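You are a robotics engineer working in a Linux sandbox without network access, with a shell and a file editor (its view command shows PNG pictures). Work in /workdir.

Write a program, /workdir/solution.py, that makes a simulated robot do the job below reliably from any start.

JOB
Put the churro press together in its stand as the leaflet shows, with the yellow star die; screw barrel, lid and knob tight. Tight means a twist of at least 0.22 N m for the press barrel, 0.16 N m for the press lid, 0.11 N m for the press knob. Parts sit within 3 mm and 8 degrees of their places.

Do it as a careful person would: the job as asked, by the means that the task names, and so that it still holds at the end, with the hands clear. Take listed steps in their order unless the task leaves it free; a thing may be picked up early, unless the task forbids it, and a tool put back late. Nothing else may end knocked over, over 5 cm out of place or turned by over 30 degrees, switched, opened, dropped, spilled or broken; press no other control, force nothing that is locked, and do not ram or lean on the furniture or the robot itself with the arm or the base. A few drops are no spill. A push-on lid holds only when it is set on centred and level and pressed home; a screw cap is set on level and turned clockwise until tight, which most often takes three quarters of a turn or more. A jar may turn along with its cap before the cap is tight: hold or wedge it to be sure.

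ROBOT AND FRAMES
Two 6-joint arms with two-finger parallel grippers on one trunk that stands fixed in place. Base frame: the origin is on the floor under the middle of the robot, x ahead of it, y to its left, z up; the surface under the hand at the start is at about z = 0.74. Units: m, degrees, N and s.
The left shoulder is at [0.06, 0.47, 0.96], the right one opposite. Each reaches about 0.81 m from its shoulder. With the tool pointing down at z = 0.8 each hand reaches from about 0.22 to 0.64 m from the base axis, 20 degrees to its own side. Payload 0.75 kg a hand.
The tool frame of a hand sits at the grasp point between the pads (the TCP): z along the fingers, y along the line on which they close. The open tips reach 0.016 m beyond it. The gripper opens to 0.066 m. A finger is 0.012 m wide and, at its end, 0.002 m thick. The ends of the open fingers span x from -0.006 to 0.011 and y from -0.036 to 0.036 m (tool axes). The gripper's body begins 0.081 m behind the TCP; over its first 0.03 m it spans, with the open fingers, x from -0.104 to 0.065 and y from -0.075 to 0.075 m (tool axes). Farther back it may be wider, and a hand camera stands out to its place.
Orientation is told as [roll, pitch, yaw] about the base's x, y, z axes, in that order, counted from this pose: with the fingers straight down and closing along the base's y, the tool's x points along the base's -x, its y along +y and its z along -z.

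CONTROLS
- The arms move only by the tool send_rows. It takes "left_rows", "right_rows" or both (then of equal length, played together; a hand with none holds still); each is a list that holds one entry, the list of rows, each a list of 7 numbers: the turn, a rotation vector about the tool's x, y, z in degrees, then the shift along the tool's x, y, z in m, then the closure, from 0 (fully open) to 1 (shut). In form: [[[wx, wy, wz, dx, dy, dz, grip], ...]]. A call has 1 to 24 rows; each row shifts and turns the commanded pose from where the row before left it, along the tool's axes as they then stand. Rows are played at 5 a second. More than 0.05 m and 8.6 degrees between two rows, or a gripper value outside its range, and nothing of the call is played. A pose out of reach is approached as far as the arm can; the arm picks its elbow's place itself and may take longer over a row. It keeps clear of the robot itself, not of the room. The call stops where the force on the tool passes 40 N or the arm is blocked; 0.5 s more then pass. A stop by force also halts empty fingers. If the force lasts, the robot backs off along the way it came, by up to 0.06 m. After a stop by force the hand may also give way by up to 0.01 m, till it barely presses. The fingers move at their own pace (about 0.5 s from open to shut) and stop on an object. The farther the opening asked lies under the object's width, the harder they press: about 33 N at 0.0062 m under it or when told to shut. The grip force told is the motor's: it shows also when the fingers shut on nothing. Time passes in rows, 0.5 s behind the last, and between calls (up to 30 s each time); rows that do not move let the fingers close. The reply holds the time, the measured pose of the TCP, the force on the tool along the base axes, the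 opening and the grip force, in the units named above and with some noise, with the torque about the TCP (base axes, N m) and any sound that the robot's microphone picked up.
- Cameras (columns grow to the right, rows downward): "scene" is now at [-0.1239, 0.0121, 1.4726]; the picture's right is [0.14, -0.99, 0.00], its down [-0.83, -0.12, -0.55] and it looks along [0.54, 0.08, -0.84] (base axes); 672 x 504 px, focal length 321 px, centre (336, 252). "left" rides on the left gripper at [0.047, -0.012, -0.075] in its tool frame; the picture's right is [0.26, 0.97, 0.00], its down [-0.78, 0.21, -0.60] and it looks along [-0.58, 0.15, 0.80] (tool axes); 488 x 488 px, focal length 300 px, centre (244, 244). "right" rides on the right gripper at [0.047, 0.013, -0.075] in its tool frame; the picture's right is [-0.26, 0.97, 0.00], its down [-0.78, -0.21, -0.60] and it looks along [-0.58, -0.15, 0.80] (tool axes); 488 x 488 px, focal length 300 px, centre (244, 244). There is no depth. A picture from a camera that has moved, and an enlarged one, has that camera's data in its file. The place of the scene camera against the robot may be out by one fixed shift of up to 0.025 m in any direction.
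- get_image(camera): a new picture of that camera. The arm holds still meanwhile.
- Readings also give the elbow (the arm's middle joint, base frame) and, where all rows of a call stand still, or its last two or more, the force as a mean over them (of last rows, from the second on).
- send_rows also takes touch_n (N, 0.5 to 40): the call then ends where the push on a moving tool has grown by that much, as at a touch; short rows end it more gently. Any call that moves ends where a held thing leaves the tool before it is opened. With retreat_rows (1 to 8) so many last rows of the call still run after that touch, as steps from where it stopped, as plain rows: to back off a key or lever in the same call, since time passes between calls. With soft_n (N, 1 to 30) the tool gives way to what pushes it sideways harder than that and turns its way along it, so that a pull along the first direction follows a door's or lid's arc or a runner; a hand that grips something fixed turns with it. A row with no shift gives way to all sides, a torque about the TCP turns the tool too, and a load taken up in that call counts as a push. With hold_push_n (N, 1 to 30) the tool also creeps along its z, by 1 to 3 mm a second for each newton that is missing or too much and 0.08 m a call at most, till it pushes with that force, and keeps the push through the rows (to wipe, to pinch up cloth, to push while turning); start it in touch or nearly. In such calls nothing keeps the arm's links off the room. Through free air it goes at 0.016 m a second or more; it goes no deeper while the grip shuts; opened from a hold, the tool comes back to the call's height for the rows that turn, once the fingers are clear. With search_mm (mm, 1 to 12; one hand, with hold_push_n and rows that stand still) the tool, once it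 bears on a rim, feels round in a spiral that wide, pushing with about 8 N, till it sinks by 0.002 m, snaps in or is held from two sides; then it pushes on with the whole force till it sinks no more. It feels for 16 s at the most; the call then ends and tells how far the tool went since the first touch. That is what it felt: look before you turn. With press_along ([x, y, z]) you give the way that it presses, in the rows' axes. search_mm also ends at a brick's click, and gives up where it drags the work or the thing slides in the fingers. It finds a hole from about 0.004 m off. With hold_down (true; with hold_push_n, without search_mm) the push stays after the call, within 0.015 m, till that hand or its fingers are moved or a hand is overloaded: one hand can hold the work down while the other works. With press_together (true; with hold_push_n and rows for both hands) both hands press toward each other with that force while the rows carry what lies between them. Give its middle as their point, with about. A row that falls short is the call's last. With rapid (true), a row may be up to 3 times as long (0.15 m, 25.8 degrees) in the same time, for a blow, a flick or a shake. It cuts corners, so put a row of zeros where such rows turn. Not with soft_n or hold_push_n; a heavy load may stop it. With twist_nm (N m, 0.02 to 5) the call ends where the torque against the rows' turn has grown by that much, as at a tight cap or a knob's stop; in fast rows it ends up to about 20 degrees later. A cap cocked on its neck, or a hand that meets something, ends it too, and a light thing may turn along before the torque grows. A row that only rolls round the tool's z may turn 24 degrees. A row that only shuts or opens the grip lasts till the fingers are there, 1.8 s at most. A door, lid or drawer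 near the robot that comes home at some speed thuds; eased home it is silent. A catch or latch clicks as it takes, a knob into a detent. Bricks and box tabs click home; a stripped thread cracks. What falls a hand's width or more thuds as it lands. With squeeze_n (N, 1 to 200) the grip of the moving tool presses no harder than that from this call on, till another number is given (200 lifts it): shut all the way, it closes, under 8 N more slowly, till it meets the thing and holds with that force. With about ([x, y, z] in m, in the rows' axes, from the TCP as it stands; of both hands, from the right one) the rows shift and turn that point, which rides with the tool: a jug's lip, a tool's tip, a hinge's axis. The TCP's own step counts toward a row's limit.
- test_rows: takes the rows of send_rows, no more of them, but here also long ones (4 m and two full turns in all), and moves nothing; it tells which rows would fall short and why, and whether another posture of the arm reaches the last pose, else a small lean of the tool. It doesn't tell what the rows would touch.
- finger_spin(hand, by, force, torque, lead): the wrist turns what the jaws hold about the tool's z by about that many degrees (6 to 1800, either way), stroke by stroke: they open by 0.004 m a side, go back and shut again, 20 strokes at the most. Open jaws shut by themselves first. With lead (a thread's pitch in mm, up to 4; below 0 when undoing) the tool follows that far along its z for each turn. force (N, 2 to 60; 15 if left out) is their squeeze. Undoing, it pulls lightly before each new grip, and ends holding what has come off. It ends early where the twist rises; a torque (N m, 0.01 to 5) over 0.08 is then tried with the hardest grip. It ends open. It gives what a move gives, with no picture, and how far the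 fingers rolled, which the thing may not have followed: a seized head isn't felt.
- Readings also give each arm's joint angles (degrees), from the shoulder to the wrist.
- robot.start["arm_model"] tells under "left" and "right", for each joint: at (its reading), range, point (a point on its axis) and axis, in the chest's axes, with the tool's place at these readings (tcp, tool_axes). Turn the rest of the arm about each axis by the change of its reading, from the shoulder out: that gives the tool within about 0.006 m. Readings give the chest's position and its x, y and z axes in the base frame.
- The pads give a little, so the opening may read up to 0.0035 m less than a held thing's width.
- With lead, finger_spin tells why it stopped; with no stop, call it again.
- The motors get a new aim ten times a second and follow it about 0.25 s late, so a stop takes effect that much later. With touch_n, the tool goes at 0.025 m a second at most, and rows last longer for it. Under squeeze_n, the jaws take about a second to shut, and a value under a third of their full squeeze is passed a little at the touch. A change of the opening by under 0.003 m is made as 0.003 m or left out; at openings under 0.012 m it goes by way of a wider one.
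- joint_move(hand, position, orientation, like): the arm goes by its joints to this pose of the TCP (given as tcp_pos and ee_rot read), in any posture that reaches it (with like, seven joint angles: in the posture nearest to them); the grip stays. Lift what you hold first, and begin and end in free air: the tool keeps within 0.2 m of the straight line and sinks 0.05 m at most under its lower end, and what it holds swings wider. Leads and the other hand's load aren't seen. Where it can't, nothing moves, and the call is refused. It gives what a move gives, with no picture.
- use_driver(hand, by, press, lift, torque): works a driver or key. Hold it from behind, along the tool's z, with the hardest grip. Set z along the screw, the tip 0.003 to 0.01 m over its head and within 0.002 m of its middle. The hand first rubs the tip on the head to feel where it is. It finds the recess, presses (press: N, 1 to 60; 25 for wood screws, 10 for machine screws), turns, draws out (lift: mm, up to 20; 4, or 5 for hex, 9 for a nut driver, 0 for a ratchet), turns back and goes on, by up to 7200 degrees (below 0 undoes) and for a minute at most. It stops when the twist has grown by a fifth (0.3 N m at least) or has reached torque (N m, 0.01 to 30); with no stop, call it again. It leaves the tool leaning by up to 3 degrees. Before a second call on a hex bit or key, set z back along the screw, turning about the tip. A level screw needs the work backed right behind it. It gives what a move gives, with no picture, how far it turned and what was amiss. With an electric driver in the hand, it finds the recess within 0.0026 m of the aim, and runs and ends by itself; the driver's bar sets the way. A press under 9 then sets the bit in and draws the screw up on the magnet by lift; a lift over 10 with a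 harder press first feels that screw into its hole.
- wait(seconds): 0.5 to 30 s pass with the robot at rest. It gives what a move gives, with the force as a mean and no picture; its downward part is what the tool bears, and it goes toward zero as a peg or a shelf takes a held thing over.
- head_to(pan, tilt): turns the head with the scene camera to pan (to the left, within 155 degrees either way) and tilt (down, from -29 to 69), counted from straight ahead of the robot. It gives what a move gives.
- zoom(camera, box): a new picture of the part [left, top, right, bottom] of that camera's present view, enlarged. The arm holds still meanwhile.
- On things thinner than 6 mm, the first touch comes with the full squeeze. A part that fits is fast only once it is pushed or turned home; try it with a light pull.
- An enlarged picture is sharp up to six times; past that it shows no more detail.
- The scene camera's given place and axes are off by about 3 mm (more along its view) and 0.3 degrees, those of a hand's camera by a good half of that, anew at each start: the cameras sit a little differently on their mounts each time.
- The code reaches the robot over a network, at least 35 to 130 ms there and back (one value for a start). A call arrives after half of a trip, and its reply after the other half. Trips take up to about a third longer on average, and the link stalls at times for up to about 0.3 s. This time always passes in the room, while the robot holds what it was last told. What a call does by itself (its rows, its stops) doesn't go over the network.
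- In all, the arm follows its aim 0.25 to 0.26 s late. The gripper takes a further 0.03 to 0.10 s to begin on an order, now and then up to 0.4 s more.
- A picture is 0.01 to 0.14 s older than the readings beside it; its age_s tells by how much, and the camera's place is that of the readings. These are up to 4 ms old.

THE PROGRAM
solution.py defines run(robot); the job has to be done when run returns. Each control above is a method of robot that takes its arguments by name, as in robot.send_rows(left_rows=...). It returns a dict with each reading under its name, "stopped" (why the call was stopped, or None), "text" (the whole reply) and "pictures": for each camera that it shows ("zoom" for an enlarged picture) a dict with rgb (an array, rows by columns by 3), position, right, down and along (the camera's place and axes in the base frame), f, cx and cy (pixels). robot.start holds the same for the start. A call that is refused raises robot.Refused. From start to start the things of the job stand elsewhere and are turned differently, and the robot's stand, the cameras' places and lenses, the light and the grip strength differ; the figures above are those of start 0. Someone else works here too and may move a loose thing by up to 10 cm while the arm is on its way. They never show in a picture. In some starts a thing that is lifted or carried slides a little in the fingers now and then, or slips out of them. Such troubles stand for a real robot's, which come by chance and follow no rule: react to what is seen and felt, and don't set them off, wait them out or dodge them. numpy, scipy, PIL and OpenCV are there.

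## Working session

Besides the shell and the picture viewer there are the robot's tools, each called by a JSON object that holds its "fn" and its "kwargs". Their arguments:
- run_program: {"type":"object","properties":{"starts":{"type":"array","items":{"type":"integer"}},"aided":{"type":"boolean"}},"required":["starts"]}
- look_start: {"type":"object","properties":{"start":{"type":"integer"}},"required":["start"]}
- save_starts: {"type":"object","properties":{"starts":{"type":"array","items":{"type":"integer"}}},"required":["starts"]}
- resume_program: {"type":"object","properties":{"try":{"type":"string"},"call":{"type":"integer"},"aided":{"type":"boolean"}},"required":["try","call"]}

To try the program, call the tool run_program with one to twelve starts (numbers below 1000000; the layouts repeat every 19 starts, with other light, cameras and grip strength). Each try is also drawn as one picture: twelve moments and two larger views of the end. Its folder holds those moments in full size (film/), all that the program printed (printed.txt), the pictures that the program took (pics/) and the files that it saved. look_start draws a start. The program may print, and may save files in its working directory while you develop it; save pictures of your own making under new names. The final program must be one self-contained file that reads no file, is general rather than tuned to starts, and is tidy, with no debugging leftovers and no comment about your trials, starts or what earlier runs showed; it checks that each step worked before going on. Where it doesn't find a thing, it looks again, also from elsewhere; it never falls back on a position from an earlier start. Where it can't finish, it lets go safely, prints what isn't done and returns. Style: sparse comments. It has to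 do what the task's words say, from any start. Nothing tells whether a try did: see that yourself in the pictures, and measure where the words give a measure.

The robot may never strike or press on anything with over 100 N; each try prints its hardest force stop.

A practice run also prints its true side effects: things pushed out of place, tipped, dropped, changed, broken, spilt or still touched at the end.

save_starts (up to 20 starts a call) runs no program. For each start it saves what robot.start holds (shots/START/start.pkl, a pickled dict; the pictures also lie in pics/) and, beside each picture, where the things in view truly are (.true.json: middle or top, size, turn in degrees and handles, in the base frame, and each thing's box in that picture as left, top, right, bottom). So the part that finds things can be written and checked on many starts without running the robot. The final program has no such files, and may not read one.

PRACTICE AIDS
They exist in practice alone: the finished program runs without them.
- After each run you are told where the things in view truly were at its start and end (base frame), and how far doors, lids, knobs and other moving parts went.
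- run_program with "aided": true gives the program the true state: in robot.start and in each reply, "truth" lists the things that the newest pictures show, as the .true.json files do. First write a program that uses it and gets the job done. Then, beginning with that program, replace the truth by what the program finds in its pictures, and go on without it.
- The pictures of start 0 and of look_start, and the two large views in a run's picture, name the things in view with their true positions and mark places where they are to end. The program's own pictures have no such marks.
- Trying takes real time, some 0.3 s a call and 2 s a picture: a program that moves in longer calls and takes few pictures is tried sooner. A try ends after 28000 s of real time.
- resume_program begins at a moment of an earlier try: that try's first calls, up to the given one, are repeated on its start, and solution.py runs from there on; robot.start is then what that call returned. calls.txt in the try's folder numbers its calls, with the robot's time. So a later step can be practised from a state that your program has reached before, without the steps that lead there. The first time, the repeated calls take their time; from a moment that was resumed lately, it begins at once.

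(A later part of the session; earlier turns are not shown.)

```bash
cd /workdir && cat src/g_eyes.py src/i_plan.py; cat dev/z_dev.py dev/x9.py dev/build.py
```

```text
# ----------------------------------------------------------------- looking

# How far, in mm and degrees, a thing may have shifted unseen.
PLAY = {'hand': ([3, 0.6, 3], [1, 6, 1]), 'stand': ([1, 1, 2], [1.5, 1.5, 8]), 'flat': ([5, 5, 0.1], [0.05, 0.05, 6]),
        'loose': (4, 6)}
LANDMARKS = ('stand', 'ring', 'die', 'green die', 'white die', 'lid', 'bar')


class Eyes:
    def __init__(self, robot, world):
        self.robot, self.world, self.ground = robot, world, None
        self.focal = {camera: data['f'] for camera, data in robot.start['pictures'].items()}
        self.sightings = dict.fromkeys(SIDE, 0)

    def face_table(self):
        self.robot.head_to(pan=5, tilt=52)
        self.robot.wait(seconds=0.5)
        data = self.robot.get_image(camera='scene')['pictures']['scene']
        R = Rotation.from_matrix(np.stack([data['right'], data['down'], data['along']], 1)).as_matrix()
        self.world.unknown('scene', pose(R, data['position']), covariance(12, 0.35))

    def zoom(self, camera, low, high):
        return self.robot.zoom(camera=camera, box=np.r_[low, high].round(2).tolist())['pictures']['zoom']

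    def mosaic(self, camera):
        """A wide picture pieced together from enlarged ones."""
        corner, factor, columns = ((84, 120), 4, 3) if camera == 'scene' else ((0, 0), 2, 2)
        size = FRAME[camera] / factor
        tiles = [[self.zoom(camera, corner + size * (i, j), corner + size * (i + 1, j + 1)) for i in range(columns)]
                 for j in range(2)]
        return Picture(dict(tiles[0][0], rgb=np.vstack([np.hstack([tile['rgb'] for tile in row]) for row in tiles])))

    def close_up(self, camera, points, margin):
        """A picture enlarged round points of the room; None where they are out of view."""
        P, frame, f = apply(inv(self.world.pose(camera)), points), FRAME[camera], self.focal[camera]
        P = P[P[:, 2] > 0.02]
        low = ((P[:, :2] - margin) / P[:, 2:] * f + frame / 2).min(0, initial=9e9).clip(0, frame)
        high = ((P[:, :2] + margin) / P[:, 2:] * f + frame / 2).max(0, initial=0).clip(0, frame)
        if (high - low).min() < 5:
            return None
        half = frame / 2 * np.clip(((high - low) / frame).max(), 1 / 6, 1)
        if half[0] > 0.45 * frame[0]:
            return Picture(self.robot.get_image(camera=camera)['pictures'][camera])
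        middle = np.clip((low + high) / 2, half, frame - half)
        return Picture(self.zoom(camera, middle - half, middle + half))

    def check(self, name, camera, reach=0.006, picture=None):
        """Tells whether a thing is within reach of where it should be (None if hidden), and learns from it."""
        world, shape, holder = self.world, SHAPES[name], self.world.holder[name]
        (T, cov), hidden = world.expect(camera, name), world.screen(camera, [name])
        edges = shape.outline(inv(T)[:3, 3])[0]
        edges = edges[~hidden(apply(T, edges))]
        reach += 2 * np.sqrt(np.trace(cov[:3, :3]))
        picture = len(edges) > 20 and (picture or self.close_up(camera, apply(world.pose(name), edges), reach))
        if not picture:
            note('  hidden', name, camera)
            return None
        mm, degrees = PLAY['hand' if holder in SIDE else holder or ('flat' if name in HEAVY else 'loose')]
        fit = picture.fit(shape, T, hidden, 2 * cov + covariance(0.6, 0.3))
        if fit.score < 0.88 or world.surprise(camera, name, fit) > 20:
            slid = picture.slide(shape, T, hidden, int(min(reach * picture.f / norm(apply(T, edges)).mean(), 200)))
            for share in (0.1, 1):
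                other = picture.fit(shape, slid, hidden, 2 * cov + covariance(0.6, 0.3)
                                    + share * covariance(mm, degrees, world.local(name)[:3, :3]))
                fit = other if other.score > fit.score + 0.03 else fit
        note_fit(world, picture, camera, name, T, fit, hidden)
        if fit.score < LOOKS[name].score:
            return None if fit.share < 0.3 else False
        if world.surprise(camera, name, fit) > 50:
            if holder:
                world.put(name, world.pose(camera) @ fit.T, mm, degrees, holder)
            else:
                world.lay(name, world.pose(camera) @ fit.T)
        world.learn(camera, name, fit)
        return True

    def find(self, name, camera, picture):
        area = self.ground.open | (camera != 'scene') & (GRID[..., 0] < 0.25)
        fit = search(picture, self.world, camera, name, area)
        if fit:
            self.world.lay(name, self.world.pose(camera) @ fit.T)
            self.world.learn(camera, name, fit)
        note('FIND', name, camera, fit and '%.2f %s' % (fit.score, where(self.world.pose(name))), truth(name))
        return bool(fit)

    def survey(self):
        """Looks over the whole table: forgets the things that have gone and seeks all that are missing."""
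        if 'scene' not in self.world.slot:
            self.face_table()
        world, picture = self.world, self.mosaic('scene')
        for name in world.loose():
            if self.check(name, 'scene', 0.004, picture) is False:
                world.forget(name)
        for group in (HEAVY, [name for name in LOOKS if name not in HEAVY]):
            self.ground = Ground(picture, world)
            for name in group:
                if name not in world.holder:
                    self.find(name, 'scene', picture)
        self.ground = Ground(picture, world)
        world.keep_out = world.keep_out or self.ground.bulks
        note_survey(world, picture)

    def viewpoints(self, arm, point, distances, room):
        """Random postures from which the arm's camera looks at a point."""
        random, mount, poses = arm.random, MOUNT[arm.hand], []
        for _ in range(200):
            R = rot(np.r_[random.uniform(-0.7, 0.7, 2), 0]) @ rz(random.uniform(-np.pi, np.pi)) @ DOWN
            ahead = unit(np.r_[random.uniform(-0.15, 0.15, 2), 1]) * random.uniform(*distances)
            ray = rot([0, 0.3, 0]) @ mount[:3, :3] @ ahead
            poses.append(pose(R, point - R @ (mount[:3, 3] + ray)))
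        q = self.world.joints(arm.hand, np.array(poses))
        return q[(leeway(q) > 0.05) & (q[:, 2] > 50 * DEG) & (arm.clearance(q) > room)]

    def calibrate(self, arm):
        """Looks at things from the postures that tell most about how the arm differs from its readings."""
        world, floor = self.world, covariance(0.25, 0.25)
        views = [(name, q) for name in LANDMARKS if name in world.holder and self.sightings[arm.hand] < 10
                 for q in self.viewpoints(arm, world.pose(name)[:3, 3], (0.17, 0.27), 0.045)[:40]]

        def worth(view):
            cov = world.expect(arm.hand, *view)[1][:5, :5]
            gain = np.linalg.slogdet(np.eye(5) + np.linalg.solve(floor[:5, :5], cov))[1]
            return gain - 0.4 * abs(view[1] - arm.q).max()

        while views and self.sightings[arm.hand] < 10:
            name, q = views.pop(int(np.argmax([worth(view) for view in views])))
            arm.travel(q, 0.04)
            if self.check(name, arm.hand):
                self.sightings[arm.hand] += 1
            elif self.check(name, 'scene') is False:
                raise Trouble(f'the {name} is not where it was')

    def hunt(self, arms, name):
        """Seeks a thing with the hands' cameras, from high up, first where the head sees least."""
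        world = self.world
        unseen = self.ground.open * (0.1 + covered(world, 'scene', TRAYS)) * (GRID[..., 0] < 0.62)
        if name in world.slot:
            unseen = unseen + (norm(GRID - world.pose(name)[:3, 3] * [1, 1, 0] - UP * TABLE) < 0.1)
        for _ in range(10):
            point = GRID.reshape(-1, 3)[ndimage.uniform_filter(unseen, int(0.2 / CELL)).argmax()]
            unseen = unseen * (norm(GRID - point) > 0.13)
            arm, idle = sorted(arms, key=lambda arm: -SIDE[arm.hand] * point[1])
            idle.park()
            q = self.viewpoints(arm, point, (0.32, 0.42), 0.045)
            T = world.tool(arm.hand, q) @ MOUNT[arm.hand]
            steep = unit(T[:, :3, 3] - point - [0.1, 0, 0])[:, 2] * (T[:, 2, 3] > TABLE + 0.33)
            if steep.any():
                arm.travel(q[steep.argmax()], 0.04)
                if self.find(name, arm.hand, self.mosaic(arm.hand)):
                    return
        raise Trouble(f'the {name} is nowhere to be seen')


# ---------------------------------------------------------------- planning

PAD = UP * 0.012
GAPE = 0.018
HEXAGONS = ('stand', 'ring')
Grip = namedtuple('Grip', 'T tilt width force back')
Seat = namedtuple('Seat', 'onto over entry release rest tilt')
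Thread = namedtuple('Thread', 'pitch twist push')


def grips(name, height, width, tilts, force=60, aside=0, along=0, back=45):
    """Tool poses in a part's frame, with the fingertips down to height, leaning about the closing axis."""
    found = []
    for tilt in np.radians(sorted({*tilts, *(-t for t in tilts)})):
        pad = MM * np.array([along, 0, height + 6.5 * abs(np.sin(tilt)) + 4 * np.cos(tilt)])
        T = pose(rz(30 * DEG * (name in HEXAGONS)), pad) @ pose(ry(tilt) @ DOWN, [0, aside * MM, 0]) @ pose(p=-PAD)
        body = hand_balls(0)[hand_balls(0)[:, 3] > 0]
        if name == 'stand' or (SHAPES[name].distance(apply(T, body[:, :3])) > body[:, 3] + 0.004).all():
            found.append(Grip(T, abs(tilt), width * MM, force, back * MM))
    return found


GRIPS = {
    'stand': [grip for aside in (33, -33) for grip in grips('stand', 41.5, 11, (0, 15, 30, 40, 50), aside=aside)],
    'ring': grips('ring', 13.3, 51, (0, 15, 30), 25),
    'die': grips('die', 13.5, 40.8, (0, 15, 30), 20),
    'seal': grips('seal', 1.2, 2.9, (0, 15, 30), 8, 18.9),
    'barrel': grips('barrel', 117.5, 47.1, (0,)) + grips('barrel', 92, 42.9, (20, 30), back=65)
    + grips('barrel', 60, 42.9, (45, 60, 75, 90, 105, 120, 135), back=75),
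    'piston': grips('piston', 136, 10.6, (0, 15, 30, 45, 60), back=80) + grips('piston', 95, 10.6, (45, 60, 75, 90)),
    'lid': grips('lid', 1.8, 55.8, (0, 15, 30, 40)),
    'bar': [grip for along in (20, 45) for grip in grips('bar', 2.5, 21.8, (0, 15, 30, 40), 30, along=along)
            + grips('bar', 2.5, 21.8, (0, 15, 30, 40), 30, along=-along)],
    'knob': grips('knob', 12.5, 29.7, (0, 15, 30, 40)),
}

# Heights of each part's foot above the table, and how far the hand that brings it may lean.
SEATS = {name: Seat(onto, *np.multiply(heights, MM), tilt * DEG) for name, onto, *heights, tilt in [
    ('ring', 'stand', 50.6, 50.6, 39.8, 39.8, 20),
    ('die', 'ring', 63.6, 53.9, 50.4, 33.6, 20),
    ('seal', 'ring', 63.6, 63.6, 62.4, 51.9, 20),
    ('barrel', 'ring', 63.6, 63.6, 63.5, 56, 1),
    ('piston', 'barrel', 186, 186, 52, 52, 80),
    ('lid', 'piston', 248, 211, 185.5, 178, 1),
    ('bar', 'piston', 248, 248, 222.3, 222.3, 50),
    ('knob', 'piston', 248, 248, 244, 238, 1)]}

# The twist is what makes it tight, with a margin. The push on the knob keeps the piston from turning along.
THREADS = {'barrel': Thread(2.5 * MM, 0.42, 0), 'lid': Thread(2.5 * MM, 0.3, 0), 'knob': Thread(MM, 0.14, 15)}


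def turns(name):
    step = 60 if name in HEXAGONS else SYMMETRY.get(name, 15)
    return np.array([pose(rz(a)) for a in np.radians(np.arange(0, 360, step))])


def backed(T, distance):
    return T @ pose(p=[0, 0, -distance])


def strain(q):
    """How awkward postures are."""
    stretch, fold = np.maximum(75 * DEG - q[..., 2], 0) / (25 * DEG), np.maximum(35 * DEG - q[..., 4], 0) / (20 * DEG)
    return np.where(leeway(q) > 0.02, stretch ** 2 + fold ** 2 + 0.2 * q[..., 3] ** 2 + 0.03 * q[..., 5] ** 2, np.inf)


def easiest(arm, options, skip, width, extra=0.0):
    """The cost and the index of the best of several sequences of tool poses."""
    q = arm.world.joints(arm.hand, options)
    cost = strain(q).max(1) + extra + np.where(np.ptp(q, axis=1).max(1) < 1.5, 0, np.inf)
    ok = np.isfinite(cost)
    if ok.any():
        room = arm.clearance(q[ok], skip, min(width + GAPE, OPENING)).min(1)
        cost[ok] += np.where(room > -MM, (np.maximum(0.008 - room, 0) / 0.004) ** 2 - 10 * room + 0.5, np.inf)
    return cost.min(), cost.argmin()


def take(arm, name, grip, T):
    """The cost of gripping a part that is at T, and the tool's pose in the part's frame."""
    G = turns(name) @ grip.T
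    cost, best = easiest(arm, np.stack([backed(T @ G, 0.007), backed(T @ G, grip.back)], 1), [name], grip.width)
    return cost + 0.5 * grip.tilt ** 2, G[best]


def lookout(hand, name, T):
    """Where the tool waits above a seat: far enough aside that a part over the pin does not hide it."""
    aside = T[..., :3, :3] @ [-0.015, 0.035 * SIDE[hand], 0] * [1, 1, 0] * (SEATS[name].onto == 'piston')
    T = T.copy()
    T[..., :3, 3] += aside + UP * (SEATS[name].over + 0.022)
    return T


def fit_in(arm, name, inside, width):
    """The cost of bringing a part that sits in the hand like this to its seat, and its turn in the stand."""
    seat, stand = SEATS[name], arm.world.pose('stand')
    options = turns('any' if name == 'bar' else name)
    T = stand @ options @ inv(inside)
    extra = 2.0 * (abs(options[:, 1, 0]) > 0.01) if name == 'bar' else 0.0
    if name in THREADS:
        extra = 0.5 * abs(arm.world.joints(arm.hand, pose(p=UP * seat.entry) @ T)[:, 5] + 2.5)
    poses = [lookout(arm.hand, name, T), *(pose(p=UP * z) @ T for z in (seat.over + 0.02, seat.release + 0.008))]
    cost, best = easiest(arm, np.stack(poses, 1), [name, 'piston'], width, extra)
    return cost, options[best]


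def plan(arms, name, T, spots):
    """Which arm takes a part, with which grip, and on which spot it is set down on the way, if at all."""
    ways = [(arm, grip) for arm in arms for grip in GRIPS[name]]
    first = np.array([take(arm, name, grip, T)[0] for arm, grip in ways])
    last = np.array([fit_in(arm, name, inv(grip.T), grip.width)[0] + 3 * (grip.tilt / SEATS[name].tilt) ** 2
                     if grip.tilt < SEATS[name].tilt else np.inf for arm, grip in ways])
    plans = [((first + last).min(), (first + last).argmin(), None)]
    for spot in spots if plans[0][0] > first.min() + last.min() + 5 else []:
        there = np.array([take(arm, name, grip, spot)[0] if a < first.min() + 6 or b < last.min() + 4 else np.inf
                          for (arm, grip), a, b in zip(ways, first, last)])
        plans.append(((first + there).min() + (there + last).min() + 4, (first + there).argmin(), spot))
    cost, best, spot = min(plans, key=lambda plan: plan[0])
    note('PLAN', name, ways[best][0].hand, 'tilt %.0f cost %.1f (direct %.1f, first %.1f last %.1f)' % (ways[best][1].tilt / DEG, cost, plans[0][0], first.min(), last.min()), spot is not None and where(spot))
    if not np.isfinite(cost):
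        raise Trouble(f'no arm can bring the {name}')
    return *ways[best], spot


def stretch(P):
    """How far points are from the left and from the right shoulder."""
    return np.array([norm(P[..., :2] - SHOULDER[hand][:2, 3]) for hand in SIDE])


def free_spots(world, ground, name):
    """Yields poses in which a part can stand on the table or a tray, first those that both arms reach best."""
    others = [other for other in world.loose() if other not in (name, *TRAYS)]
    on_tray = distances(world, set(TRAYS) & set(world.holder), 0.002) < 0
    radius = SHAPES[name].radius
    free = (ground.room > radius + 0.006) & (ground.inset > 0.05) & (distances(world, others, 0.01) > radius + 0.015)
    cost = np.where(free, stretch(GRID).max(0), np.inf)
    for _ in range(25):
        cell = np.unravel_index(cost.argmin(), cost.shape)
        if not np.isfinite(cost[cell]):
            return
        cost[norm(GRID - GRID[cell]) < 0.035] = np.inf
        for yaw in range(0, SYMMETRY.get(name, 1), 30):
            yield pose(rz(yaw * DEG), GRID[cell] + UP * 0.006 * on_tray[cell])


def work_spot(world, ground):
    """The move that slides the stand, clear of the rest, to where a hand can work on top of the press."""
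    S = world.pose('stand')
    others = distances(world, [name for name in world.loose() if name != 'stand'], 0.008)
    cells = np.stack(np.mgrid[-32:33, -32:33], -1) * CELL
    plate = (abs(cells @ S[:2, :2]) < 0.07).all(-1).astype(np.uint8)
    room = cv2.erode(others.astype(np.float32), plate)
    spots = GRID[(ground.inset > 0.06) & (room > 0.004) & (norm(GRID - S[:3, 3]) < 0.35)]
    way = S[:3, 3] + np.linspace(0, 1, 30)[:, None, None] * (spots - S[:3, 3])
    room = room[tuple(np.round((way - GRID[0, 0]) / CELL).astype(int).T[:2])]
    spots = np.vstack([S[:3, 3], spots[(room >= np.minimum(room[:, :1], 0.004) - MM).all(1)]])
    moves = spots - S[:3, 3]
    return moves[(np.maximum(stretch(spots).min(0), 0.43) + 0.05 * norm(moves) + 0.015 * moves.any(1)).argmin()]


def towing(arms, move):
    """The arm, the grip and the tool's pose on the stand that suit a move best."""
    ways = []
    for arm in arms:
        S = arm.world.pose('stand')
        for grip in GRIPS['stand']:
            G = turns('stand') @ grip.T
            trailing = 1 - unit((S @ G @ [*PAD, 1] - S[:, 3])[:, :2]) @ unit(move[:2])
            poses = np.stack([S @ G, backed(S @ G, grip.back), shifted(S, move) @ G], 1)
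            cost, best = easiest(arm, poses, ['stand'], grip.width, 2 * trailing + grip.tilt ** 2)
            ways.append((cost, arm, grip, G[best]))
    cost, *way = min(ways, key=lambda way: way[0])
    note('TOW', way[0].hand, 'tilt %.0f cost %.1f' % (way[1].tilt / DEG, cost), move / MM)
    if not np.isfinite(cost):
        raise Trouble('no arm can move the stand')
    return way


# ---- development aids
import os, pickle, json, time, sys, traceback
np.set_printoptions(precision=2, suppress=True, linewidth=200)
cv2.setNumThreads(1)
NAMES={'stand':'press stand','ring':'nozzle ring','die':'star die','seal':'sealing ring','barrel':'press barrel','piston':'press piston','lid':'press lid','bar':'handle bar','knob':'press knob'}
class DEV: n=0; clock=0; truth={}; log=None; shots=0
def note(*a):
    if DEV.log is None: DEV.log=open('log.txt','a')
    print('%4d %5.0f'%(DEV.n,DEV.clock),*a,file=DEV.log,flush=True)
def show(d): return '['+' '.join('%5.2f'%v for v in np.r_[d[:3]/MM,d[3:]/DEG])+']'
def where(T): return '(%.1f %.1f %.1f lean %.1f yaw %.0f)'%(*(T[:3,3]/MM),lean(T)/DEG,heading(T[:3,0])/DEG)
def extra_text(r):
    return ' | '.join(l for l in r['text'].split('\n') if not l.startswith(('clock','left_','right_','chest','head pan')))
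def overlay(picture,name,T,hidden,img=None,col=(0,255,255)):
    if img is None: img=picture.rgb.copy()
    for p in picture.outline(SHAPES[name],T,hidden)[1]: cv2.circle(img,tuple(np.round(p*16).astype(int).tolist()),12,col,-1,cv2.LINE_AA,4)
    return img
def save_img(tag,img):
    os.makedirs('fit',exist_ok=True);cv2.imwrite('fit/%04d_%s.jpg'%(DEV.n,tag),img[...,::-1],[1,88])
def note_fit(world,picture,camera,name,T,fit,hidden):
    C=world.pose(camera);A,B=C@T,C@fit.T
    d=np.r_[B[:3,3]-A[:3,3],rotvec(B[:3,:3]@A[:3,:3].T)]
    note('  see %-6s %-5s score %.2f share %.2f chi %5.1f'%(name,camera,fit.score,fit.share,world.surprise(camera,name,fit)),show(d),where(B))
    save_img(camera+'_'+name,overlay(picture,name,fit.T,hidden))
class Spy:
    def __init__(s,robot): s._r=robot;s.start=robot.start;s.Refused=robot.Refused;s.see(robot.start)
    def see(s,r):
        DEV.clock=r.get('clock',DEV.clock)
        for t in r.get('truth',[]) or []: DEV.truth[t['name']]=dict(t,n=DEV.n)
    def __getattr__(s,name):
        if name.startswith('_'): raise AttributeError(name)
        def f(**k):
            DEV.n+=1;r=getattr(s._r,name)(**k);s.see(r)
            pickle.dump((DEV.n,name,k,{a:b for a,b in r.items() if a not in('pictures','truth')}),open('calls.pkl','ab'))
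            x=extra_text(r) if 'clock' in r else ''
            if 'ound' in x or 'heard' in x: note('SOUND',x)
            return r
        return f
    def __reduce__(s): return (int,())
def truth(name):
    t=DEV.truth.get(NAMES.get(name,name))
    return t and 'TRUE@%d %s y%d t%s'%(t['n'],t['centre'],t['yaw'],t['tilt'])
def true_pose(name):
    t=DEV.truth[NAMES.get(name,name)]
    return pose(rz(t['yaw']*DEG),[*t['centre'][:2],t['centre'][2]-t['size'][2]/2])
def start_number(): return int(os.getcwd().split('start')[-1].split('_')[0])
def truth_world(world):
    for t in json.load(open([f for f in __import__('glob').glob('/workdir/shots/%d/pics/*scene*.true.json'%(start_number()%19))][0]))['things']: DEV.truth.setdefault(t['name'],dict(t,n=0))
    for n in NAMES:
        if n=='stand': world.put(n,pose(true_pose(n)[:3,:3],[*true_pose(n)[:2,3],TABLE]),[5,5,.1],[.05,.05,2])
        else: world.put(n,true_pose(n),5,8 if n=='die' else 1)
    for n in('nozzle tray','barrel tray'): world.fixtures[n]=(Shape().solid(rectangle(260,200),0,5.5).solid(rectangle(260,200),0,18,rectangle(250,190)),true_pose(n))
    T=true_pose('nozzle tray')
    for y in(-.08,.08): world.fixtures['die%f'%y]=(SHAPES['die'],shifted(T,[-.045,y,.009]))
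    world.fixtures['platform']=(Shape().solid(rectangle(600,1400),0,105),pose(p=[-.13,0,TABLE]))
    L=Shape().solid(rectangle(200,900),0,310);L.zone=True
    world.fixtures['leaflet']=(L,pose(ry(.38),[T[0,3]+.16,T[1,3]-.28,TABLE])@pose(p=[.1,0,0]))
    L=Shape().solid(rectangle(280,280),0,85);L.zone=True
    world.fixtures['basket']=(L,pose(p=[T[0,3]+.26,T[1,3]+.245,TABLE]))
def load_calls(d):
    f=open(d+'/calls.pkl','rb');L=[]
    while 1:
        try: L.append(pickle.load(f))
        except EOFError: return L
def note_lag(a,kind,slack): pickle.dump((a.hand,kind,a.q,a.aim,slack,a.world.held(a.hand)),open('lag.pkl','ab'))
def fake_module():
    import types
    m=types.ModuleType(__name__);m.__dict__.update(globals());sys.modules[__name__]=m
def checkpoint(tag,obj):
    fake_module();pickle.dump((DEV.n,DEV.truth,obj),open('cp_%s.pkl'%tag,'wb'));note('CHECKPOINT',tag,DEV.n)
CAND=[]
def note_candidate(name,tilt,C,fit,worth): CAND.append((worth,tilt,C@fit.T,fit))
def note_survey(world,picture):
    img=picture.rgb.copy()
    for n in world.holder: overlay(picture,n,inv(world.pose('scene'))@world.pose(n),world.screen('scene',[n]),img)
    save_img('survey',img)
def note_trouble(t): note('TROUBLE',t,'@',' > '.join('%s:%d'%(f.name,f.lineno) for f in traceback.extract_tb(t.__traceback__)[1:]))
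real_run,real_persist=run,Job.persist
def persist(self,step,*a):
    note('STEP',step.__name__,*a,'cpu %.0f'%time.process_time());real_persist(self,step,*a);checkpoint('_'.join([step.__name__,*a]),self)
Job.persist=persist
def run(robot):
    try: real_run(Spy(robot))
    except Exception: note(traceback.format_exc());print(traceback.format_exc()[-400:])
    note('END cpu %.0f'%time.process_time())
import sys,glob,re
src=''.join(open(f).read() for f in sorted(glob.glob('/workdir/src/*.py')))
if sys.argv[1]=='final':
    out='\n'.join(l for l in src.split('\n') if not re.match(r'\s*note(_\w+)?\(',l))
    out=out.replace(' as refusal:',':').rstrip('\n')+'\n'
else:
    out="import os\nos.environ['OPENBLAS_NUM_THREADS']='1'\n"+src+open('/workdir/dev/z_dev.py').read()+''.join(open('/workdir/dev/'+f).read() for f in sys.argv[1:])
compile(out,'solution.py','exec')
open('/workdir/solution.py','w').write(out);print(len(out.split('\n')),'lines')
```

```bash
cd /workdir && cat dev/lg.sh dev/tr.sh dev/ed.py; for s in 0 3 5 10 12 16; do echo == $s; grep -E "STEP|TROUBLE|PLAN|TOW |SUNK|TIGHT" runs/022_start$s/log.txt | cut -c1-150; done
```

```text
#!/bin/bash
# lg.sh run from to
awk -v a=$2 -v b=$3 '$1>=a && $1<=b' runs/$1/log.txt | sed 's/  */ /g; s/ @ .*> \([a-z_]*:[0-9]* > [a-z_]*\):[0-9]*$/ @ \1/; s/score //; s/share /sh /; s/lean/L/; s/yaw/Y/; s/^ \([0-9]*\) [0-9]*/\1/' | cut -c1-${4:-150}
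#!/bin/bash
# tr.sh run before [max]
grep -B${2:-6} -m${3:-9} "TROUBLE" runs/$1/log.txt | sed 's/  */ /g; s/ @ .*> \([a-z_]*:[0-9]* > [a-z_]*\):[0-9]*$/ @ \1/; s/score //; s/share /sh /; s/lean/L/; s/yaw/Y/' | cut -c1-150
def sub(f,*pairs):
    f='/workdir/'+(f if '/' in f else 'src/'+f);s=open(f).read()
    for a,b in zip(pairs[::2],pairs[1::2]):
        assert s.count(a)==1,(f,a,s.count(a));s=s.replace(a,b)
    open(f,'w').write(s)
def cut(f,a,b,new):
    f='/workdir/'+(f if '/' in f else 'src/'+f);s=open(f).read();i=s.index(a);j=s.index(b,i) if b else len(s);open(f,'w').write(s[:i]+new+s[j:])
== 0
   0     0 STEP prepare cpu 0
  66   158 STEP bring_stand cpu 18
  67   158 TOW left tilt 15 cost 0.4 [-207.1    38.13   -0.01]
 101   206 STEP mount ring cpu 20
 105   206 PLAN ring left tilt 0 cost 0.7 (direct 0.7, first 0.3 last 0.4) False
 138   254 SUNK ring left 0.0 (-0.4 -0.3 39.8 lean 0.5 yaw -60)
 144   260 STEP mount die cpu 21
 147   260 PLAN die left tilt 0 cost 0.9 (direct 0.9, first 0.4 last 0.4) False
 181   310 SUNK die left 0.6 (-0.3 -1.0 51.0 lean 0.3 yaw -75)
 186   317 STEP mount seal cpu 22
 190   317 PLAN seal left tilt 0 cost 0.8 (direct 0.8, first 0.4 last 0.4) False
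 198   336 TROUBLE something is in the way of the left hand @ mount:1693 > fetch:1541 > pick:1506 > take_hold:1487 > seize:1479 > line_up:1043
 213   346 PLAN seal left tilt 0 cost 0.8 (direct 0.8, first 0.4 last 0.4) False
 245   397 SUNK seal left 0.9 (-1.6 -1.5 63.3 lean 0.1 yaw -75)
 251   404 STEP mount barrel cpu 26
 254   404 PLAN barrel right tilt 30 cost 5.2 (direct inf, first 0.1 last 0.2) (275.5 -1.0 740.0 lean 0.0 yaw 0)
 283   455 PLAN barrel left tilt 30 cost 5.6 (direct inf, first 0.1 last 0.5) (433.0 107.5 740.0 lean 0.0 yaw 0)
 310   505 PLAN barrel left tilt 0 cost 0.5 (direct 0.5, first 0.1 last 0.2) False
 335   546 TROUBLE something is in the way of the left hand @ mount:1694 > insert:1593 > sink:1604 > approach:1053 > line_up:1043
 341   556 TROUBLE the barrel has slipped @ recover:1716 > set_down:1525 > still_held:1494
 345   559 TROUBLE the barrel has slipped @ recover:1716 > set_down:1525 > still_held:1494
 349   561 TROUBLE the barrel has slipped @ recover:1716 > set_down:1525 > still_held:1494
 353   564 TROUBLE the barrel has slipped @ recover:1716 > set_down:1525 > still_held:1494
 357   566 TROUBLE the barrel has slipped @ recover:1716 > set_down:1525 > still_held:1494
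== 3
   0     0 STEP prepare cpu 0
  67   152 STEP bring_stand cpu 16
  68   152 TOW right tilt 0 cost 0.2 [-31.53 -36.23   0.  ]
  91   184 STEP mount ring cpu 18
  95   184 PLAN ring left tilt 0 cost 2.2 (direct 2.2, first 0.3 last 0.4) False
 130   248 SUNK ring left 9.1 (0.2 -0.6 48.9 lean 0.4 yaw 0)
 158   288 SUNK ring left 0.3 (-0.1 -0.7 40.0 lean 0.1 yaw 0)
 164   294 STEP mount die cpu 19
 168   294 PLAN die left tilt 0 cost 2.3 (direct 2.3, first 0.3 last 2.0) False
 195   342 TROUBLE something is in the way of the left hand @ mount:1694 > insert:1593 > sink:1604 > approach:1053 > line_up:1043
 198   347 TROUBLE the die has slipped @ recover:1716 > set_down:1525 > still_held:1494
 223   372 PLAN die left tilt 0 cost 2.3 (direct 2.3, first 0.3 last 0.4) False
 253   416 SUNK die left 0.6 (-0.1 0.2 51.0 lean 0.2 yaw 30)
 259   422 STEP mount seal cpu 25
 262   422 PLAN seal left tilt 0 cost 1.5 (direct 1.5, first 0.4 last 1.1) False
 265   428 TROUBLE the seal is not where it was @ mount:1693 > fetch:1541 > pick:1503 > hover:1471
 276   432 PLAN seal left tilt 0 cost 1.5 (direct 1.5, first 0.3 last 0.4) False
 306   480 SUNK seal left 1.1 (0.9 -0.6 63.5 lean 0.2 yaw 165)
 312   487 STEP mount barrel cpu 29
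 315   487 PLAN barrel left tilt 0 cost inf (direct inf, first 0.1 last inf) False
 315   487 TROUBLE no arm can bring the barrel @ mount:1693 > fetch:1540 > plan:1365
 325   493 PLAN barrel right tilt 0 cost 0.2 (direct 0.2, first 0.0 last 0.2) False
 349   534 TROUBLE something is in the way of the right hand @ mount:1694 > insert:1593 > sink:1604 > approach:1053 > line_up:1043
 373   567 PLAN barrel right tilt 0 cost 0.2 (direct 0.2, first 0.0 last 0.2) False
 397   608 TROUBLE something is in the way of the right hand @ mount:1694 > insert:1593 > sink:1604 > approach:1053 > line_up:1043
 422   644 PLAN barrel right tilt 0 cost 1.0 (direct 1.0, first 0.1 last 0.2) False
 446   686 TROUBLE something is in the way of the right hand @ mount:1694 > insert:1593 > sink:1604 > approach:1053 > line_up:1043
 469   714 PLAN barrel right tilt 0 cost 0.2 (direct 0.2, first 0.0 last 0.2) False
 493   756 TROUBLE something is in the way of the right hand @ mount:1694 > insert:1593 > sink:1604 > approach:1053 > line_up:1043
 519   791 PLAN barrel right tilt 0 cost 0.8 (direct 0.8, first 0.1 last 0.2) False
 545   839 TROUBLE something is in the way of the right hand @ mount:1694 > insert:1593 > sink:1604 > approach:1053 > line_up:1043
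== 5
   0     0 STEP prepare cpu 0
  24    44 TROUBLE the left arm was stopped @ prepare:1447 > calibrate:1219 > travel:1004 > follow:961 > play:912
  76   144 STEP bring_stand cpu 18
  77   144 STEP mount ring cpu 18
  81   144 PLAN ring left tilt 0 cost 0.7 (direct 0.7, first 0.3 last 0.4) False
 113   182 SUNK ring left 1.8 (-0.4 -0.6 41.6 lean 0.2 yaw -60)
 119   187 STEP mount die cpu 19
 123   187 PLAN die left tilt 0 cost 0.8 (direct 0.8, first 0.4 last 0.4) False
 160   240 SUNK die left 0.7 (-1.0 -1.5 51.1 lean 0.2 yaw -120)
 165   246 STEP mount seal cpu 21
 169   246 PLAN seal left tilt 0 cost 0.8 (direct 0.8, first 0.3 last 0.4) False
 200   296 SUNK seal left 0.2 (-0.4 0.1 62.6 lean 0.2 yaw -150)
 206   302 STEP mount barrel cpu 23
 209   302 PLAN barrel left tilt 0 cost 0.3 (direct 0.3, first 0.1 last 0.2) False
 219   319 TROUBLE the left arm was stopped @ mount:1693 > fetch:1541 > pick:1507 > glide:1015 > follow:961 > play:912
 233   329 PLAN barrel left tilt 0 cost 0.3 (direct 0.3, first 0.1 last 0.2) False
 266   380 SUNK barrel left -0.9 (-3.5 -2.8 62.6 lean 0.5 yaw 30)
 340   490 TIGHT barrel idle 0.07
 343   491 STEP mount piston cpu 28
 345   491 PLAN piston left tilt 30 cost 1.1 (direct 1.1, first 0.0 last 0.5) False
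 386   555 SUNK piston left 5.1 (-4.1 -3.8 57.1 lean 0.7 yaw -75)
 417   602 SUNK piston left 2.7 (-4.1 -5.9 54.7 lean 0.8 yaw -75)
 442   637 SUNK piston left 2.5 (-3.6 -3.3 54.5 lean 0.8 yaw -75)
 469   674 SUNK piston left 2.4 (-2.4 -3.7 54.4 lean 0.6 yaw -75)
 475   680 STEP mount lid cpu 31
 477   680 PLAN lid right tilt 15 cost 6.5 (direct inf, first 0.4 last 0.6) (349.0 -8.0 746.0 lean 0.0 yaw 0)
 503   724 PLAN lid left tilt 40 cost inf (direct inf, first 0.4 last 0.6) False
 503   724 TROUBLE no arm can bring the lid @ mount:1693 > fetch:1540 > plan:1365
 512   730 PLAN lid left tilt 0 cost 1.6 (direct 1.6, first 0.4 last 0.6) False
 549   781 SUNK lid left -0.3 (-2.5 -1.5 185.2 lean 0.5 yaw 30)
 620   889 TIGHT lid idle 0.08
 623   890 STEP mount bar cpu 38
 625   890 PLAN bar left tilt 0 cost 0.5 (direct 0.5, first 0.4 last 0.1) False
 668   947 SUNK bar left -1.2 (-1.8 -2.9 221.1 lean 1.2 yaw -0)
 674   953 STEP mount knob cpu 39
 676   953 PLAN knob right tilt 15 cost 5.5 (direct inf, first 0.4 last 0.4) (331.5 41.0 746.0 lean 0.0 yaw 0)
 701  1000 PLAN knob right tilt 40 cost 7.0 (direct inf, first 0.3 last 0.4) (268.5 174.0 740.0 lean 0.0 yaw 0)
 726  1040 PLAN knob right tilt 30 cost 8.2 (direct inf, first 1.3 last 0.4) (412.0 13.0 746.0 lean 0.0 yaw 0)
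 747  1078 TROUBLE the knob does not come within reach @ mount:1693 > fetch:1545
 760  1088 PLAN knob left tilt 0 cost 2.2 (direct 2.2, first 0.4 last 0.4) False
 789  1134 SUNK knob left -0.2 (-0.4 0.5 243.8 lean 0.3 yaw -105)
 926  1361 TIGHT knob idle 0.05
== 10
   0     0 STEP prepare cpu 0
  21    44 TROUBLE the left arm was stopped @ prepare:1447 > calibrate:1219 > travel:1004 > follow:961 > play:912
  75   148 STEP bring_stand cpu 27
  76   148 STEP mount ring cpu 27
  80   148 PLAN ring left tilt 0 cost 0.7 (direct 0.7, first 0.3 last 0.4) False
 118   199 SUNK ring left -0.4 (-0.1 -0.7 39.4 lean 0.2 yaw -60)
 124   204 STEP mount die cpu 28
 128   204 PLAN die left tilt 0 cost 0.7 (direct 0.7, first 0.3 last 0.4) False
 158   245 SUNK die left 0.4 (0.4 -0.7 50.8 lean 0.1 yaw -135)
 164   251 STEP mount seal cpu 29
 168   251 PLAN seal left tilt 0 cost 0.8 (direct 0.8, first 0.3 last 0.4) False
 196   289 SUNK seal left 1.0 (0.2 -0.8 63.4 lean 0.0 yaw -150)
 202   294 STEP mount barrel cpu 31
 205   294 PLAN barrel right tilt 60 cost 7.5 (direct inf, first 1.1 last 0.2) (415.5 62.0 740.0 lean 0.0 yaw 0)
 234   343 PLAN barrel left tilt 0 cost 1.3 (direct 1.3, first 0.2 last 0.2) False
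 263   383 SUNK barrel left -0.0 (-1.7 -1.1 63.5 lean 0.2 yaw 75)
 329   490 TIGHT barrel idle 0.08
 332   492 STEP mount piston cpu 35
 334   492 PLAN piston left tilt 30 cost 1.0 (direct 1.0, first 0.0 last 0.5) False
 369   544 SUNK piston left 3.2 (-5.1 -2.5 55.2 lean 0.9 yaw -90)
 386   571 SUNK piston left 134.0 (-4.6 -1.1 187.6 lean 0.4 yaw -90)
 404   594 SUNK piston left 134.0 (-6.0 -1.1 187.3 lean 0.6 yaw -90)
 423   622 SUNK piston left 134.0 (-4.7 -1.9 187.4 lean 0.8 yaw -90)
 430   625 TROUBLE the piston has slipped @ mount:1694 > insert:1587 > still_held:1494
 459   661 PLAN piston right tilt 60 cost 4.0 (direct 4.0, first 1.0 last 0.5) False
 470   686 TROUBLE the piston has slipped @ mount:1693 > fetch:1541 > pick:1508 > still_held:1494
 480   703 TROUBLE the piston has slipped @ recover:1716 > set_down:1525 > still_held:1494
 484   705 TROUBLE the piston has slipped @ recover:1716 > set_down:1525 > still_held:1494
 488   707 TROUBLE the piston has slipped @ recover:1716 > set_down:1525 > still_held:1494
 492   709 TROUBLE the piston has slipped @ recover:1716 > set_down:1525 > still_held:1494
== 12
   0     0 STEP prepare cpu 0
  66   151 STEP bring_stand cpu 17
  67   151 TOW left tilt 15 cost 0.5 [-91.36 -49.85   0.  ]
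  70   157 TROUBLE the stand is not where it was @ bring_stand:1555 > hover:1471
  78   162 TOW right tilt 0 cost 0.5 [-21.56 -63.25  -0.  ]
 104   202 STEP mount ring cpu 22
 108   202 PLAN ring left tilt 0 cost 2.3 (direct 2.3, first 0.4 last 0.4) False
 144   266 SUNK ring left 9.9 (-0.5 1.2 49.7 lean 0.4 yaw 60)
 171   300 SUNK ring left -0.2 (0.2 0.8 39.6 lean 0.5 yaw 120)
 177   306 STEP mount die cpu 24
 181   306 PLAN die left tilt 0 cost 2.4 (direct 2.4, first 0.3 last 2.1) False
 213   354 SUNK die left 2.3 (-0.4 1.7 52.7 lean 0.3 yaw 45)
 218   360 STEP mount seal cpu 25
 221   360 PLAN seal left tilt 0 cost 1.5 (direct 1.5, first 0.4 last 1.1) False
 224   367 TROUBLE the seal is not where it was @ mount:1693 > fetch:1541 > pick:1503 > hover:1471
 240   380 PLAN seal left tilt 0 cost 1.5 (direct 1.5, first 0.4 last 0.4) False
 243   388 TROUBLE the seal is not where it was @ mount:1693 > fetch:1541 > pick:1503 > hover:1471
 254   393 PLAN seal left tilt 0 cost 1.5 (direct 1.5, first 0.4 last 0.4) False
 257   401 TROUBLE the seal is not where it was @ mount:1693 > fetch:1541 > pick:1503 > hover:1471
 268   406 PLAN seal left tilt 0 cost 1.5 (direct 1.5, first 0.4 last 0.4) False
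 271   415 TROUBLE the seal is not where it was @ mount:1693 > fetch:1541 > pick:1503 > hover:1471
 283   423 PLAN seal left tilt 0 cost 1.5 (direct 1.5, first 0.4 last 0.4) False
 314   474 SUNK seal left 0.2 (-0.2 1.1 62.6 lean 0.1 yaw -120)
 320   480 STEP mount barrel cpu 38
 323   480 PLAN barrel left tilt 0 cost inf (direct inf, first 0.4 last inf) False
 323   480 TROUBLE no arm can bring the barrel @ mount:1693 > fetch:1540 > plan:1365
 333   486 PLAN barrel right tilt 20 cost 4.9 (direct inf, first 0.3 last 0.4) (321.0 -151.5 740.0 lean 0.0 yaw 0)
 359   533 PLAN barrel right tilt 0 cost 0.4 (direct 0.4, first 0.0 last 0.4) False
 387   574 SUNK barrel left 2.1 (-1.3 -1.1 65.6 lean 0.8 yaw 75)
 459   687 TIGHT barrel idle 0.07
 462   688 STEP mount piston cpu 44
 464   688 PLAN piston right tilt 30 cost 1.0 (direct 1.0, first 0.0 last 0.8) False
 500   738 SUNK piston left 2.7 (-4.1 -5.9 54.7 lean 1.4 yaw -150)
 526   774 SUNK piston left 3.1 (-4.3 -4.5 55.2 lean 0.9 yaw -150)
 555   817 SUNK piston left 2.6 (-4.3 -4.0 54.6 lean 1.0 yaw -150)
 582   854 SUNK piston left 3.0 (-3.3 -4.6 55.0 lean 0.8 yaw -150)
 612   896 SUNK piston left 3.1 (-4.1 -5.2 55.2 lean 1.2 yaw -150)
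 628   919 SUNK piston left 134.0 (-1.9 0.5 188.2 lean 0.6 yaw -150)
 629   920 TROUBLE the piston does not go into its place @ mount:1694 > insert:1598
 649   941 PLAN piston right tilt 30 cost 1.0 (direct 1.0, first 0.2 last 0.8) False
 685   995 SUNK piston left 2.2 (-3.4 -4.1 54.2 lean 0.9 yaw -150)
 691  1002 STEP mount lid cpu 52
 693  1002 PLAN lid right tilt 0 cost 2.2 (direct 2.2, first 0.5 last 1.8) False
 723  1047 SUNK lid left 25.5 (-0.9 -0.8 209.8 lean 0.8 yaw -30)
 751  1079 SUNK lid left 0.7 (-2.2 -2.5 186.2 lean 0.8 yaw -30)
 996  1350 TROUBLE the lid does not get tight @ mount:1700 > tighten:1676
1161  1506 TROUBLE the lid does not get tight @ mount:1700 > tighten:1676
1395  1731 TROUBLE the lid does not get tight @ mount:1700 > tighten:1676
1555  1886 TROUBLE the lid does not get tight @ mount:1700 > tighten:1676
1721  2046 TROUBLE the lid does not get tight @ mount:1700 > tighten:1676
1965  2280 TROUBLE the lid does not get tight @ mount:1700 > tighten:1676
== 16
   0     0 STEP prepare cpu 0
  67   162 STEP bring_stand cpu 22
  68   162 TOW left tilt 15 cost 0.4 [-174.69   27.2    -0.  ]
 100   206 STEP mount ring cpu 26
 104   206 PLAN ring left tilt 0 cost 0.7 (direct 0.7, first 0.3 last 0.4) False
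 139   258 SUNK ring left -0.1 (-0.7 0.3 39.7 lean 0.2 yaw -120)
 145   263 STEP mount die cpu 27
 149   263 PLAN die left tilt 0 cost 1.1 (direct 1.1, first 0.4 last 0.4) False
 186   312 SUNK die left 0.5 (-1.1 -0.1 50.9 lean 0.1 yaw -60)
 191   317 STEP mount seal cpu 28
 195   317 PLAN seal left tilt 30 cost 11.1 (direct inf, first 5.7 last 0.4) (272.0 191.5 740.0 lean 0.0 yaw 0)
 204   337 TROUBLE the seal has slipped @ mount:1693 > fetch:1541 > pick:1508 > still_held:1494
 247   381 PLAN seal left tilt 0 cost 1.0 (direct 1.0, first 0.6 last 0.4) False
 280   428 SUNK seal left 1.3 (-0.6 -0.1 63.7 lean 0.2 yaw -105)
 286   434 STEP mount barrel cpu 38
 289   434 PLAN barrel right tilt 60 cost 6.8 (direct inf, first 1.1 last 0.2) (408.5 104.0 740.0 lean 0.0 yaw 0)
 319   488 PLAN barrel left tilt 0 cost 0.4 (direct 0.4, first 0.1 last 0.2) False
 355   546 SUNK barrel left 0.1 (-3.3 -0.3 63.5 lean 0.4 yaw 165)
 424   656 TIGHT barrel idle 0.04
 427   657 STEP mount piston cpu 42
 429   657 PLAN piston right tilt 30 cost 5.4 (direct inf, first 0.0 last 0.5) (464.5 -1.0 740.0 lean 0.0 yaw 0)
 452   698 PLAN piston right tilt 45 cost 1.9 (direct 1.9, first 0.1 last 0.5) False
 488   745 SUNK piston left 3.4 (1.6 -1.8 55.4 lean 0.6 yaw 0)
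 516   781 SUNK piston left 3.7 (1.5 -0.9 55.7 lean 0.4 yaw 0)
 546   819 SUNK piston left 1.7 (2.5 -0.5 53.7 lean 0.6 yaw 0)
 552   828 STEP mount lid cpu 47
 553   828 PLAN lid left tilt 40 cost inf (direct inf, first 0.4 last inf) False
 553   828 TROUBLE no arm can bring the lid @ mount:1693 > fetch:1540 > plan:1365
 562   833 PLAN lid right tilt 30 cost 6.9 (direct inf, first 0.4 last 0.6) (412.0 34.0 740.0 lean 0.0 yaw 0)
 588   877 PLAN lid left tilt 40 cost 6.7 (direct inf, first 0.7 last 0.6) (296.5 226.5 740.0 lean 0.0 yaw 0)
 614   923 PLAN lid left tilt 0 cost 1.0 (direct 1.0, first 0.4 last 0.6) False
 641   962 SUNK lid left 25.5 (-0.8 0.2 213.2 lean 0.3 yaw -165)
 656   979 SUNK lid left 25.5 (-0.1 0.6 213.4 lean 0.3 yaw -165)
 673  1002 SUNK lid left 25.5 (-1.2 0.5 213.0 lean 0.7 yaw -165)
 692  1030 SUNK lid left 25.5 (-0.6 0.1 213.3 lean 0.1 yaw -165)
 707  1047 SUNK lid left 25.5 (-1.7 1.5 213.2 lean 0.3 yaw -165)
 741  1089 SUNK lid left -0.2 (-3.5 -1.4 185.3 lean 0.7 yaw -165)
 866  1250 TROUBLE the left arm was stopped @ mount:1700 > tighten:1679 > stroke:1663 > roll:1090 > play:912
1027  1400 TROUBLE the lid does not get tight @ mount:1700 > tighten:1676
1164  1533 TIGHT lid idle 0.06
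1167  1534 STEP mount bar cpu 65
1169  1534 PLAN bar right tilt 15 cost 7.5 (direct inf, first 0.4 last 0.1) (489.0 9.5 740.0 lean 0.0 yaw 90)
1194  1580 PLAN bar left tilt 30 cost 2.1 (direct 2.1, first 0.8 last 0.1) False
1236  1641 SUNK bar left -0.8 (-1.6 1.4 221.5 lean 0.4 yaw -0)
1242  1646 STEP mount knob cpu 75
1244  1646 PLAN knob right tilt 15 cost 6.3 (direct inf, first 0.4 last 0.5) (398.0 34.0 740.0 lean 0.0 yaw 0)
1266  1686 PLAN knob left tilt 40 cost inf (direct inf, first 0.6 last 0.5) False
1266  1686 TROUBLE no arm can bring the knob @ mount:1693 > fetch:1540 > plan:1365
1279  1698 PLAN knob left tilt 0 cost 1.1 (direct 1.1, first 0.5 last 0.5) False
1311  1746 SUNK knob left -0.1 (0.8 0.4 243.9 lean 0.2 yaw -0)
1424  1943 TIGHT knob idle 0.04
```

```bash
cd /workdir && dev/lg.sh 022_start5 360 386 140; echo; dev/lg.sh 022_start5 246 270 140
```

```text
360 see piston scene 0.87 sh 0.66 chi 29.4 [ 0.68 -2.17 -0.49 0.19 -0.33 0.04] (372.9 208.5 940.0 L 0.6 Y 19)
361 see piston left 0.93 sh 0.33 chi 7.2 [ 0.46 0.15 1.08 -0.45 -0.30 0.00] (373.5 209.5 940.6 L 0.1 Y 19)
361 in hand piston 9.7 (-68.3 -0.2 -136.5 L 28.4 Y 63) TRUE@361 [0.376, 0.209, 1.035] y-9 t1
363 line up [-2.11 -0.57 -5.31 -0.29 0.24 0.28]
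364 line up [ 2.22 -2.55 -0.74 -0.47 -0.43 -0.12]
365 line up [ 0.25 0.82 -0.35 -0.46 -0.43 -0.12]
366 line up [ 0.53 0.63 -0.44 -0.53 -0.49 -0.12]
367 line up [-0.98 0.17 0.16 0.05 0.19 -0.15]
368 line up [ 0.23 0.47 -0.55 0.05 0.19 -0.05]
369 line up [ 0.43 0.39 0.45 0.05 0.19 -0.04]
370 line up [-1.05 0.85 -1.35 0.12 0.26 -0.05]
371 line up [-0.07 0.68 -0.24 0.05 0.19 -0.05]
372 line up [-0.36 -0.04 0.14 0.12 0.26 -0.14]
373 lower [-0.38 0.13 -9.54 0.18 0.20 -0.09] pushed 0.0 [0.6, -1.4, 6.6]
374 lower [-0.39 0.16 -7.55 0.18 0.20 -0.18] pushed 0.0 [0.4, -2.3, 6.8]
375 lower [-0.01 0.53 -6.14 0.24 0.13 -0.13] pushed 0.0 [1.9, -1.6, 6.5]
376 lower [-0.00 0.45 -4.54 0.24 0.13 -0.12] pushed 0.0 [1.9, -0.4, 8.0]
377 lower [ 0.20 0.26 -3.34 0.24 0.13 -0.12] pushed 0.1 [0.9, -1.0, 6.9]
378 lower [ 0.31 0.28 -1.84 0.24 0.13 -0.11] pushed 0.0 [1.0, -1.4, 7.7]
379 lower [-0.37 0.58 -0.75 0.31 0.20 -0.11] pushed 0.2 [2.4, -0.3, 7.1]
380 lower [-0.37 0.58 -0.75 0.31 0.20 -0.11] pushed 0.9 [1.0, 0.1, 7.4]
381 lower [-0.18 0.71 0.16 0.24 0.13 -0.10] pushed 0.6 [0.1, -0.1, 6.9]
384 lower [-1.65 1.92 -8.07 0.12 -0.02 0.33] pushed 1.5 [0.0, -1.0, 8.7]
385 lower [-3.32 3.18 -8.03 0.35 0.32 0.29] pushed 3.0 [0.2, -0.2, 12.2]
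386 lower [-3.98 3.88 -8.07 0.50 0.46 0.20] pushed 4.5 [0.8, -2.0, 12.2]
386 SUNK piston left 5.1 (-4.1 -3.8 57.1 L 0.7 Y -75)

247 travel left [ -39. 12. 94. -1. 75. -144.] miss [ 0.05 0.02 -0.1 -0.03 0.12 -0.13]
248 see stand scene 0.97 sh 0.50 chi 0.1 [ 0.04 -0.01 -0.06 -0.07 -0.02 -0.01] (373.1 209.3 739.9 L 0.1 Y 94)
249 see stand left 0.90 sh 0.32 chi 3.0 [ 0.00 0.55 0.04 0.18 0.06 0.04] (373.0 209.8 740.0 L 0.2 Y 94)
250 see ring scene 0.92 sh 0.43 chi 3.1 [-0.28 0.34 0.03 0.02 0.00 -0.16] (372.9 209.2 779.9 L 0.0 Y 34)
251 see ring left 0.87 sh 0.30 chi 4.5 [-0.10 0.62 0.04 -0.08 -0.06 -0.17] (373.1 209.6 780.0 L 0.1 Y 34)
252 see barrel scene 0.87 sh 0.47 chi 0.2 [ 0.14 -0.08 -0.16 0.04 0.02 0.00] (373.2 209.3 825.8 L 0.1 Y 124)
253 see barrel left 0.91 sh 0.90 chi 0.0 [-0.03 0.01 -0.03 -0.04 0.00 0.00] (373.1 209.4 825.9 L 0.1 Y 124)
253 in hand barrel 45.2 (-0.6 0.1 -133.2 L 0.2 Y 15) TRUE@253 [0.373, 0.21, 0.891] y-62 t0
255 line up [-1.16 0.29 -9.34 -0.11 -0.01 0.06]
256 line up [ 0.17 -1.78 -6.14 -0.41 0.02 -0.23]
257 line up [-0.34 0.44 -0.33 -0.31 0.04 -0.21]
258 line up [ 0.32 -1.15 -0.12 -0.39 -0.09 -0.21]
259 line up [ 0.73 -0.84 0.38 -0.38 -0.09 -0.21]
260 line up [-0.45 -0.06 0.47 -0.31 0.04 -0.20]
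261 lower [-0.54 0.26 -4.43 -0.31 0.03 -0.20] pushed 0.1 [1.2, -2.4, 4.9]
262 lower [-0.38 -0.35 -3.22 -0.40 0.01 -0.20] pushed 0.1 [-3.1, 1.6, 5.0]
263 lower [-0.89 0.59 -3.12 -0.22 0.06 0.01] pushed 1.5 [5.1, -4.6, 12.7]
264 lower [-1.46 1.37 -3.13 -0.14 0.18 -0.09] pushed 3.0 [3.8, -3.6, 13.0]
265 lower [-2.09 2.09 -2.14 0.03 0.32 -0.08] pushed 3.3 [7.4, -7.3, 15.5]
266 lower [-2.92 2.99 -2.06 0.20 0.47 -0.08] pushed 4.7 [7.8, -6.3, 17.7]
266 SUNK barrel left -0.9 (-3.5 -2.8 62.6 L 0.5 Y 30)
267 screw barrel 80 twist -0.05 lag 0.21 (-2.2 -0.7 61.3 L 0.2 Y -49) [1.9, -1.9, 14.4]
268 screw barrel 160 twist -0.09 lag 0.34 (-1.6 -1.2 60.7 L 0.3 Y -129) [3.8, -3.9, 14.1]
269 screw barrel 240 twist -0.10 lag 0.19 (-0.2 -2.7 59.8 L 0.5 Y 151) [2.2, -1.4, 14.7]
270 screw barrel 306 twist -0.02 lag 0.07 (-1.7 -2.9 59.0 L 0.6 Y 84) [-3.5, 2.3, 10.6]
```

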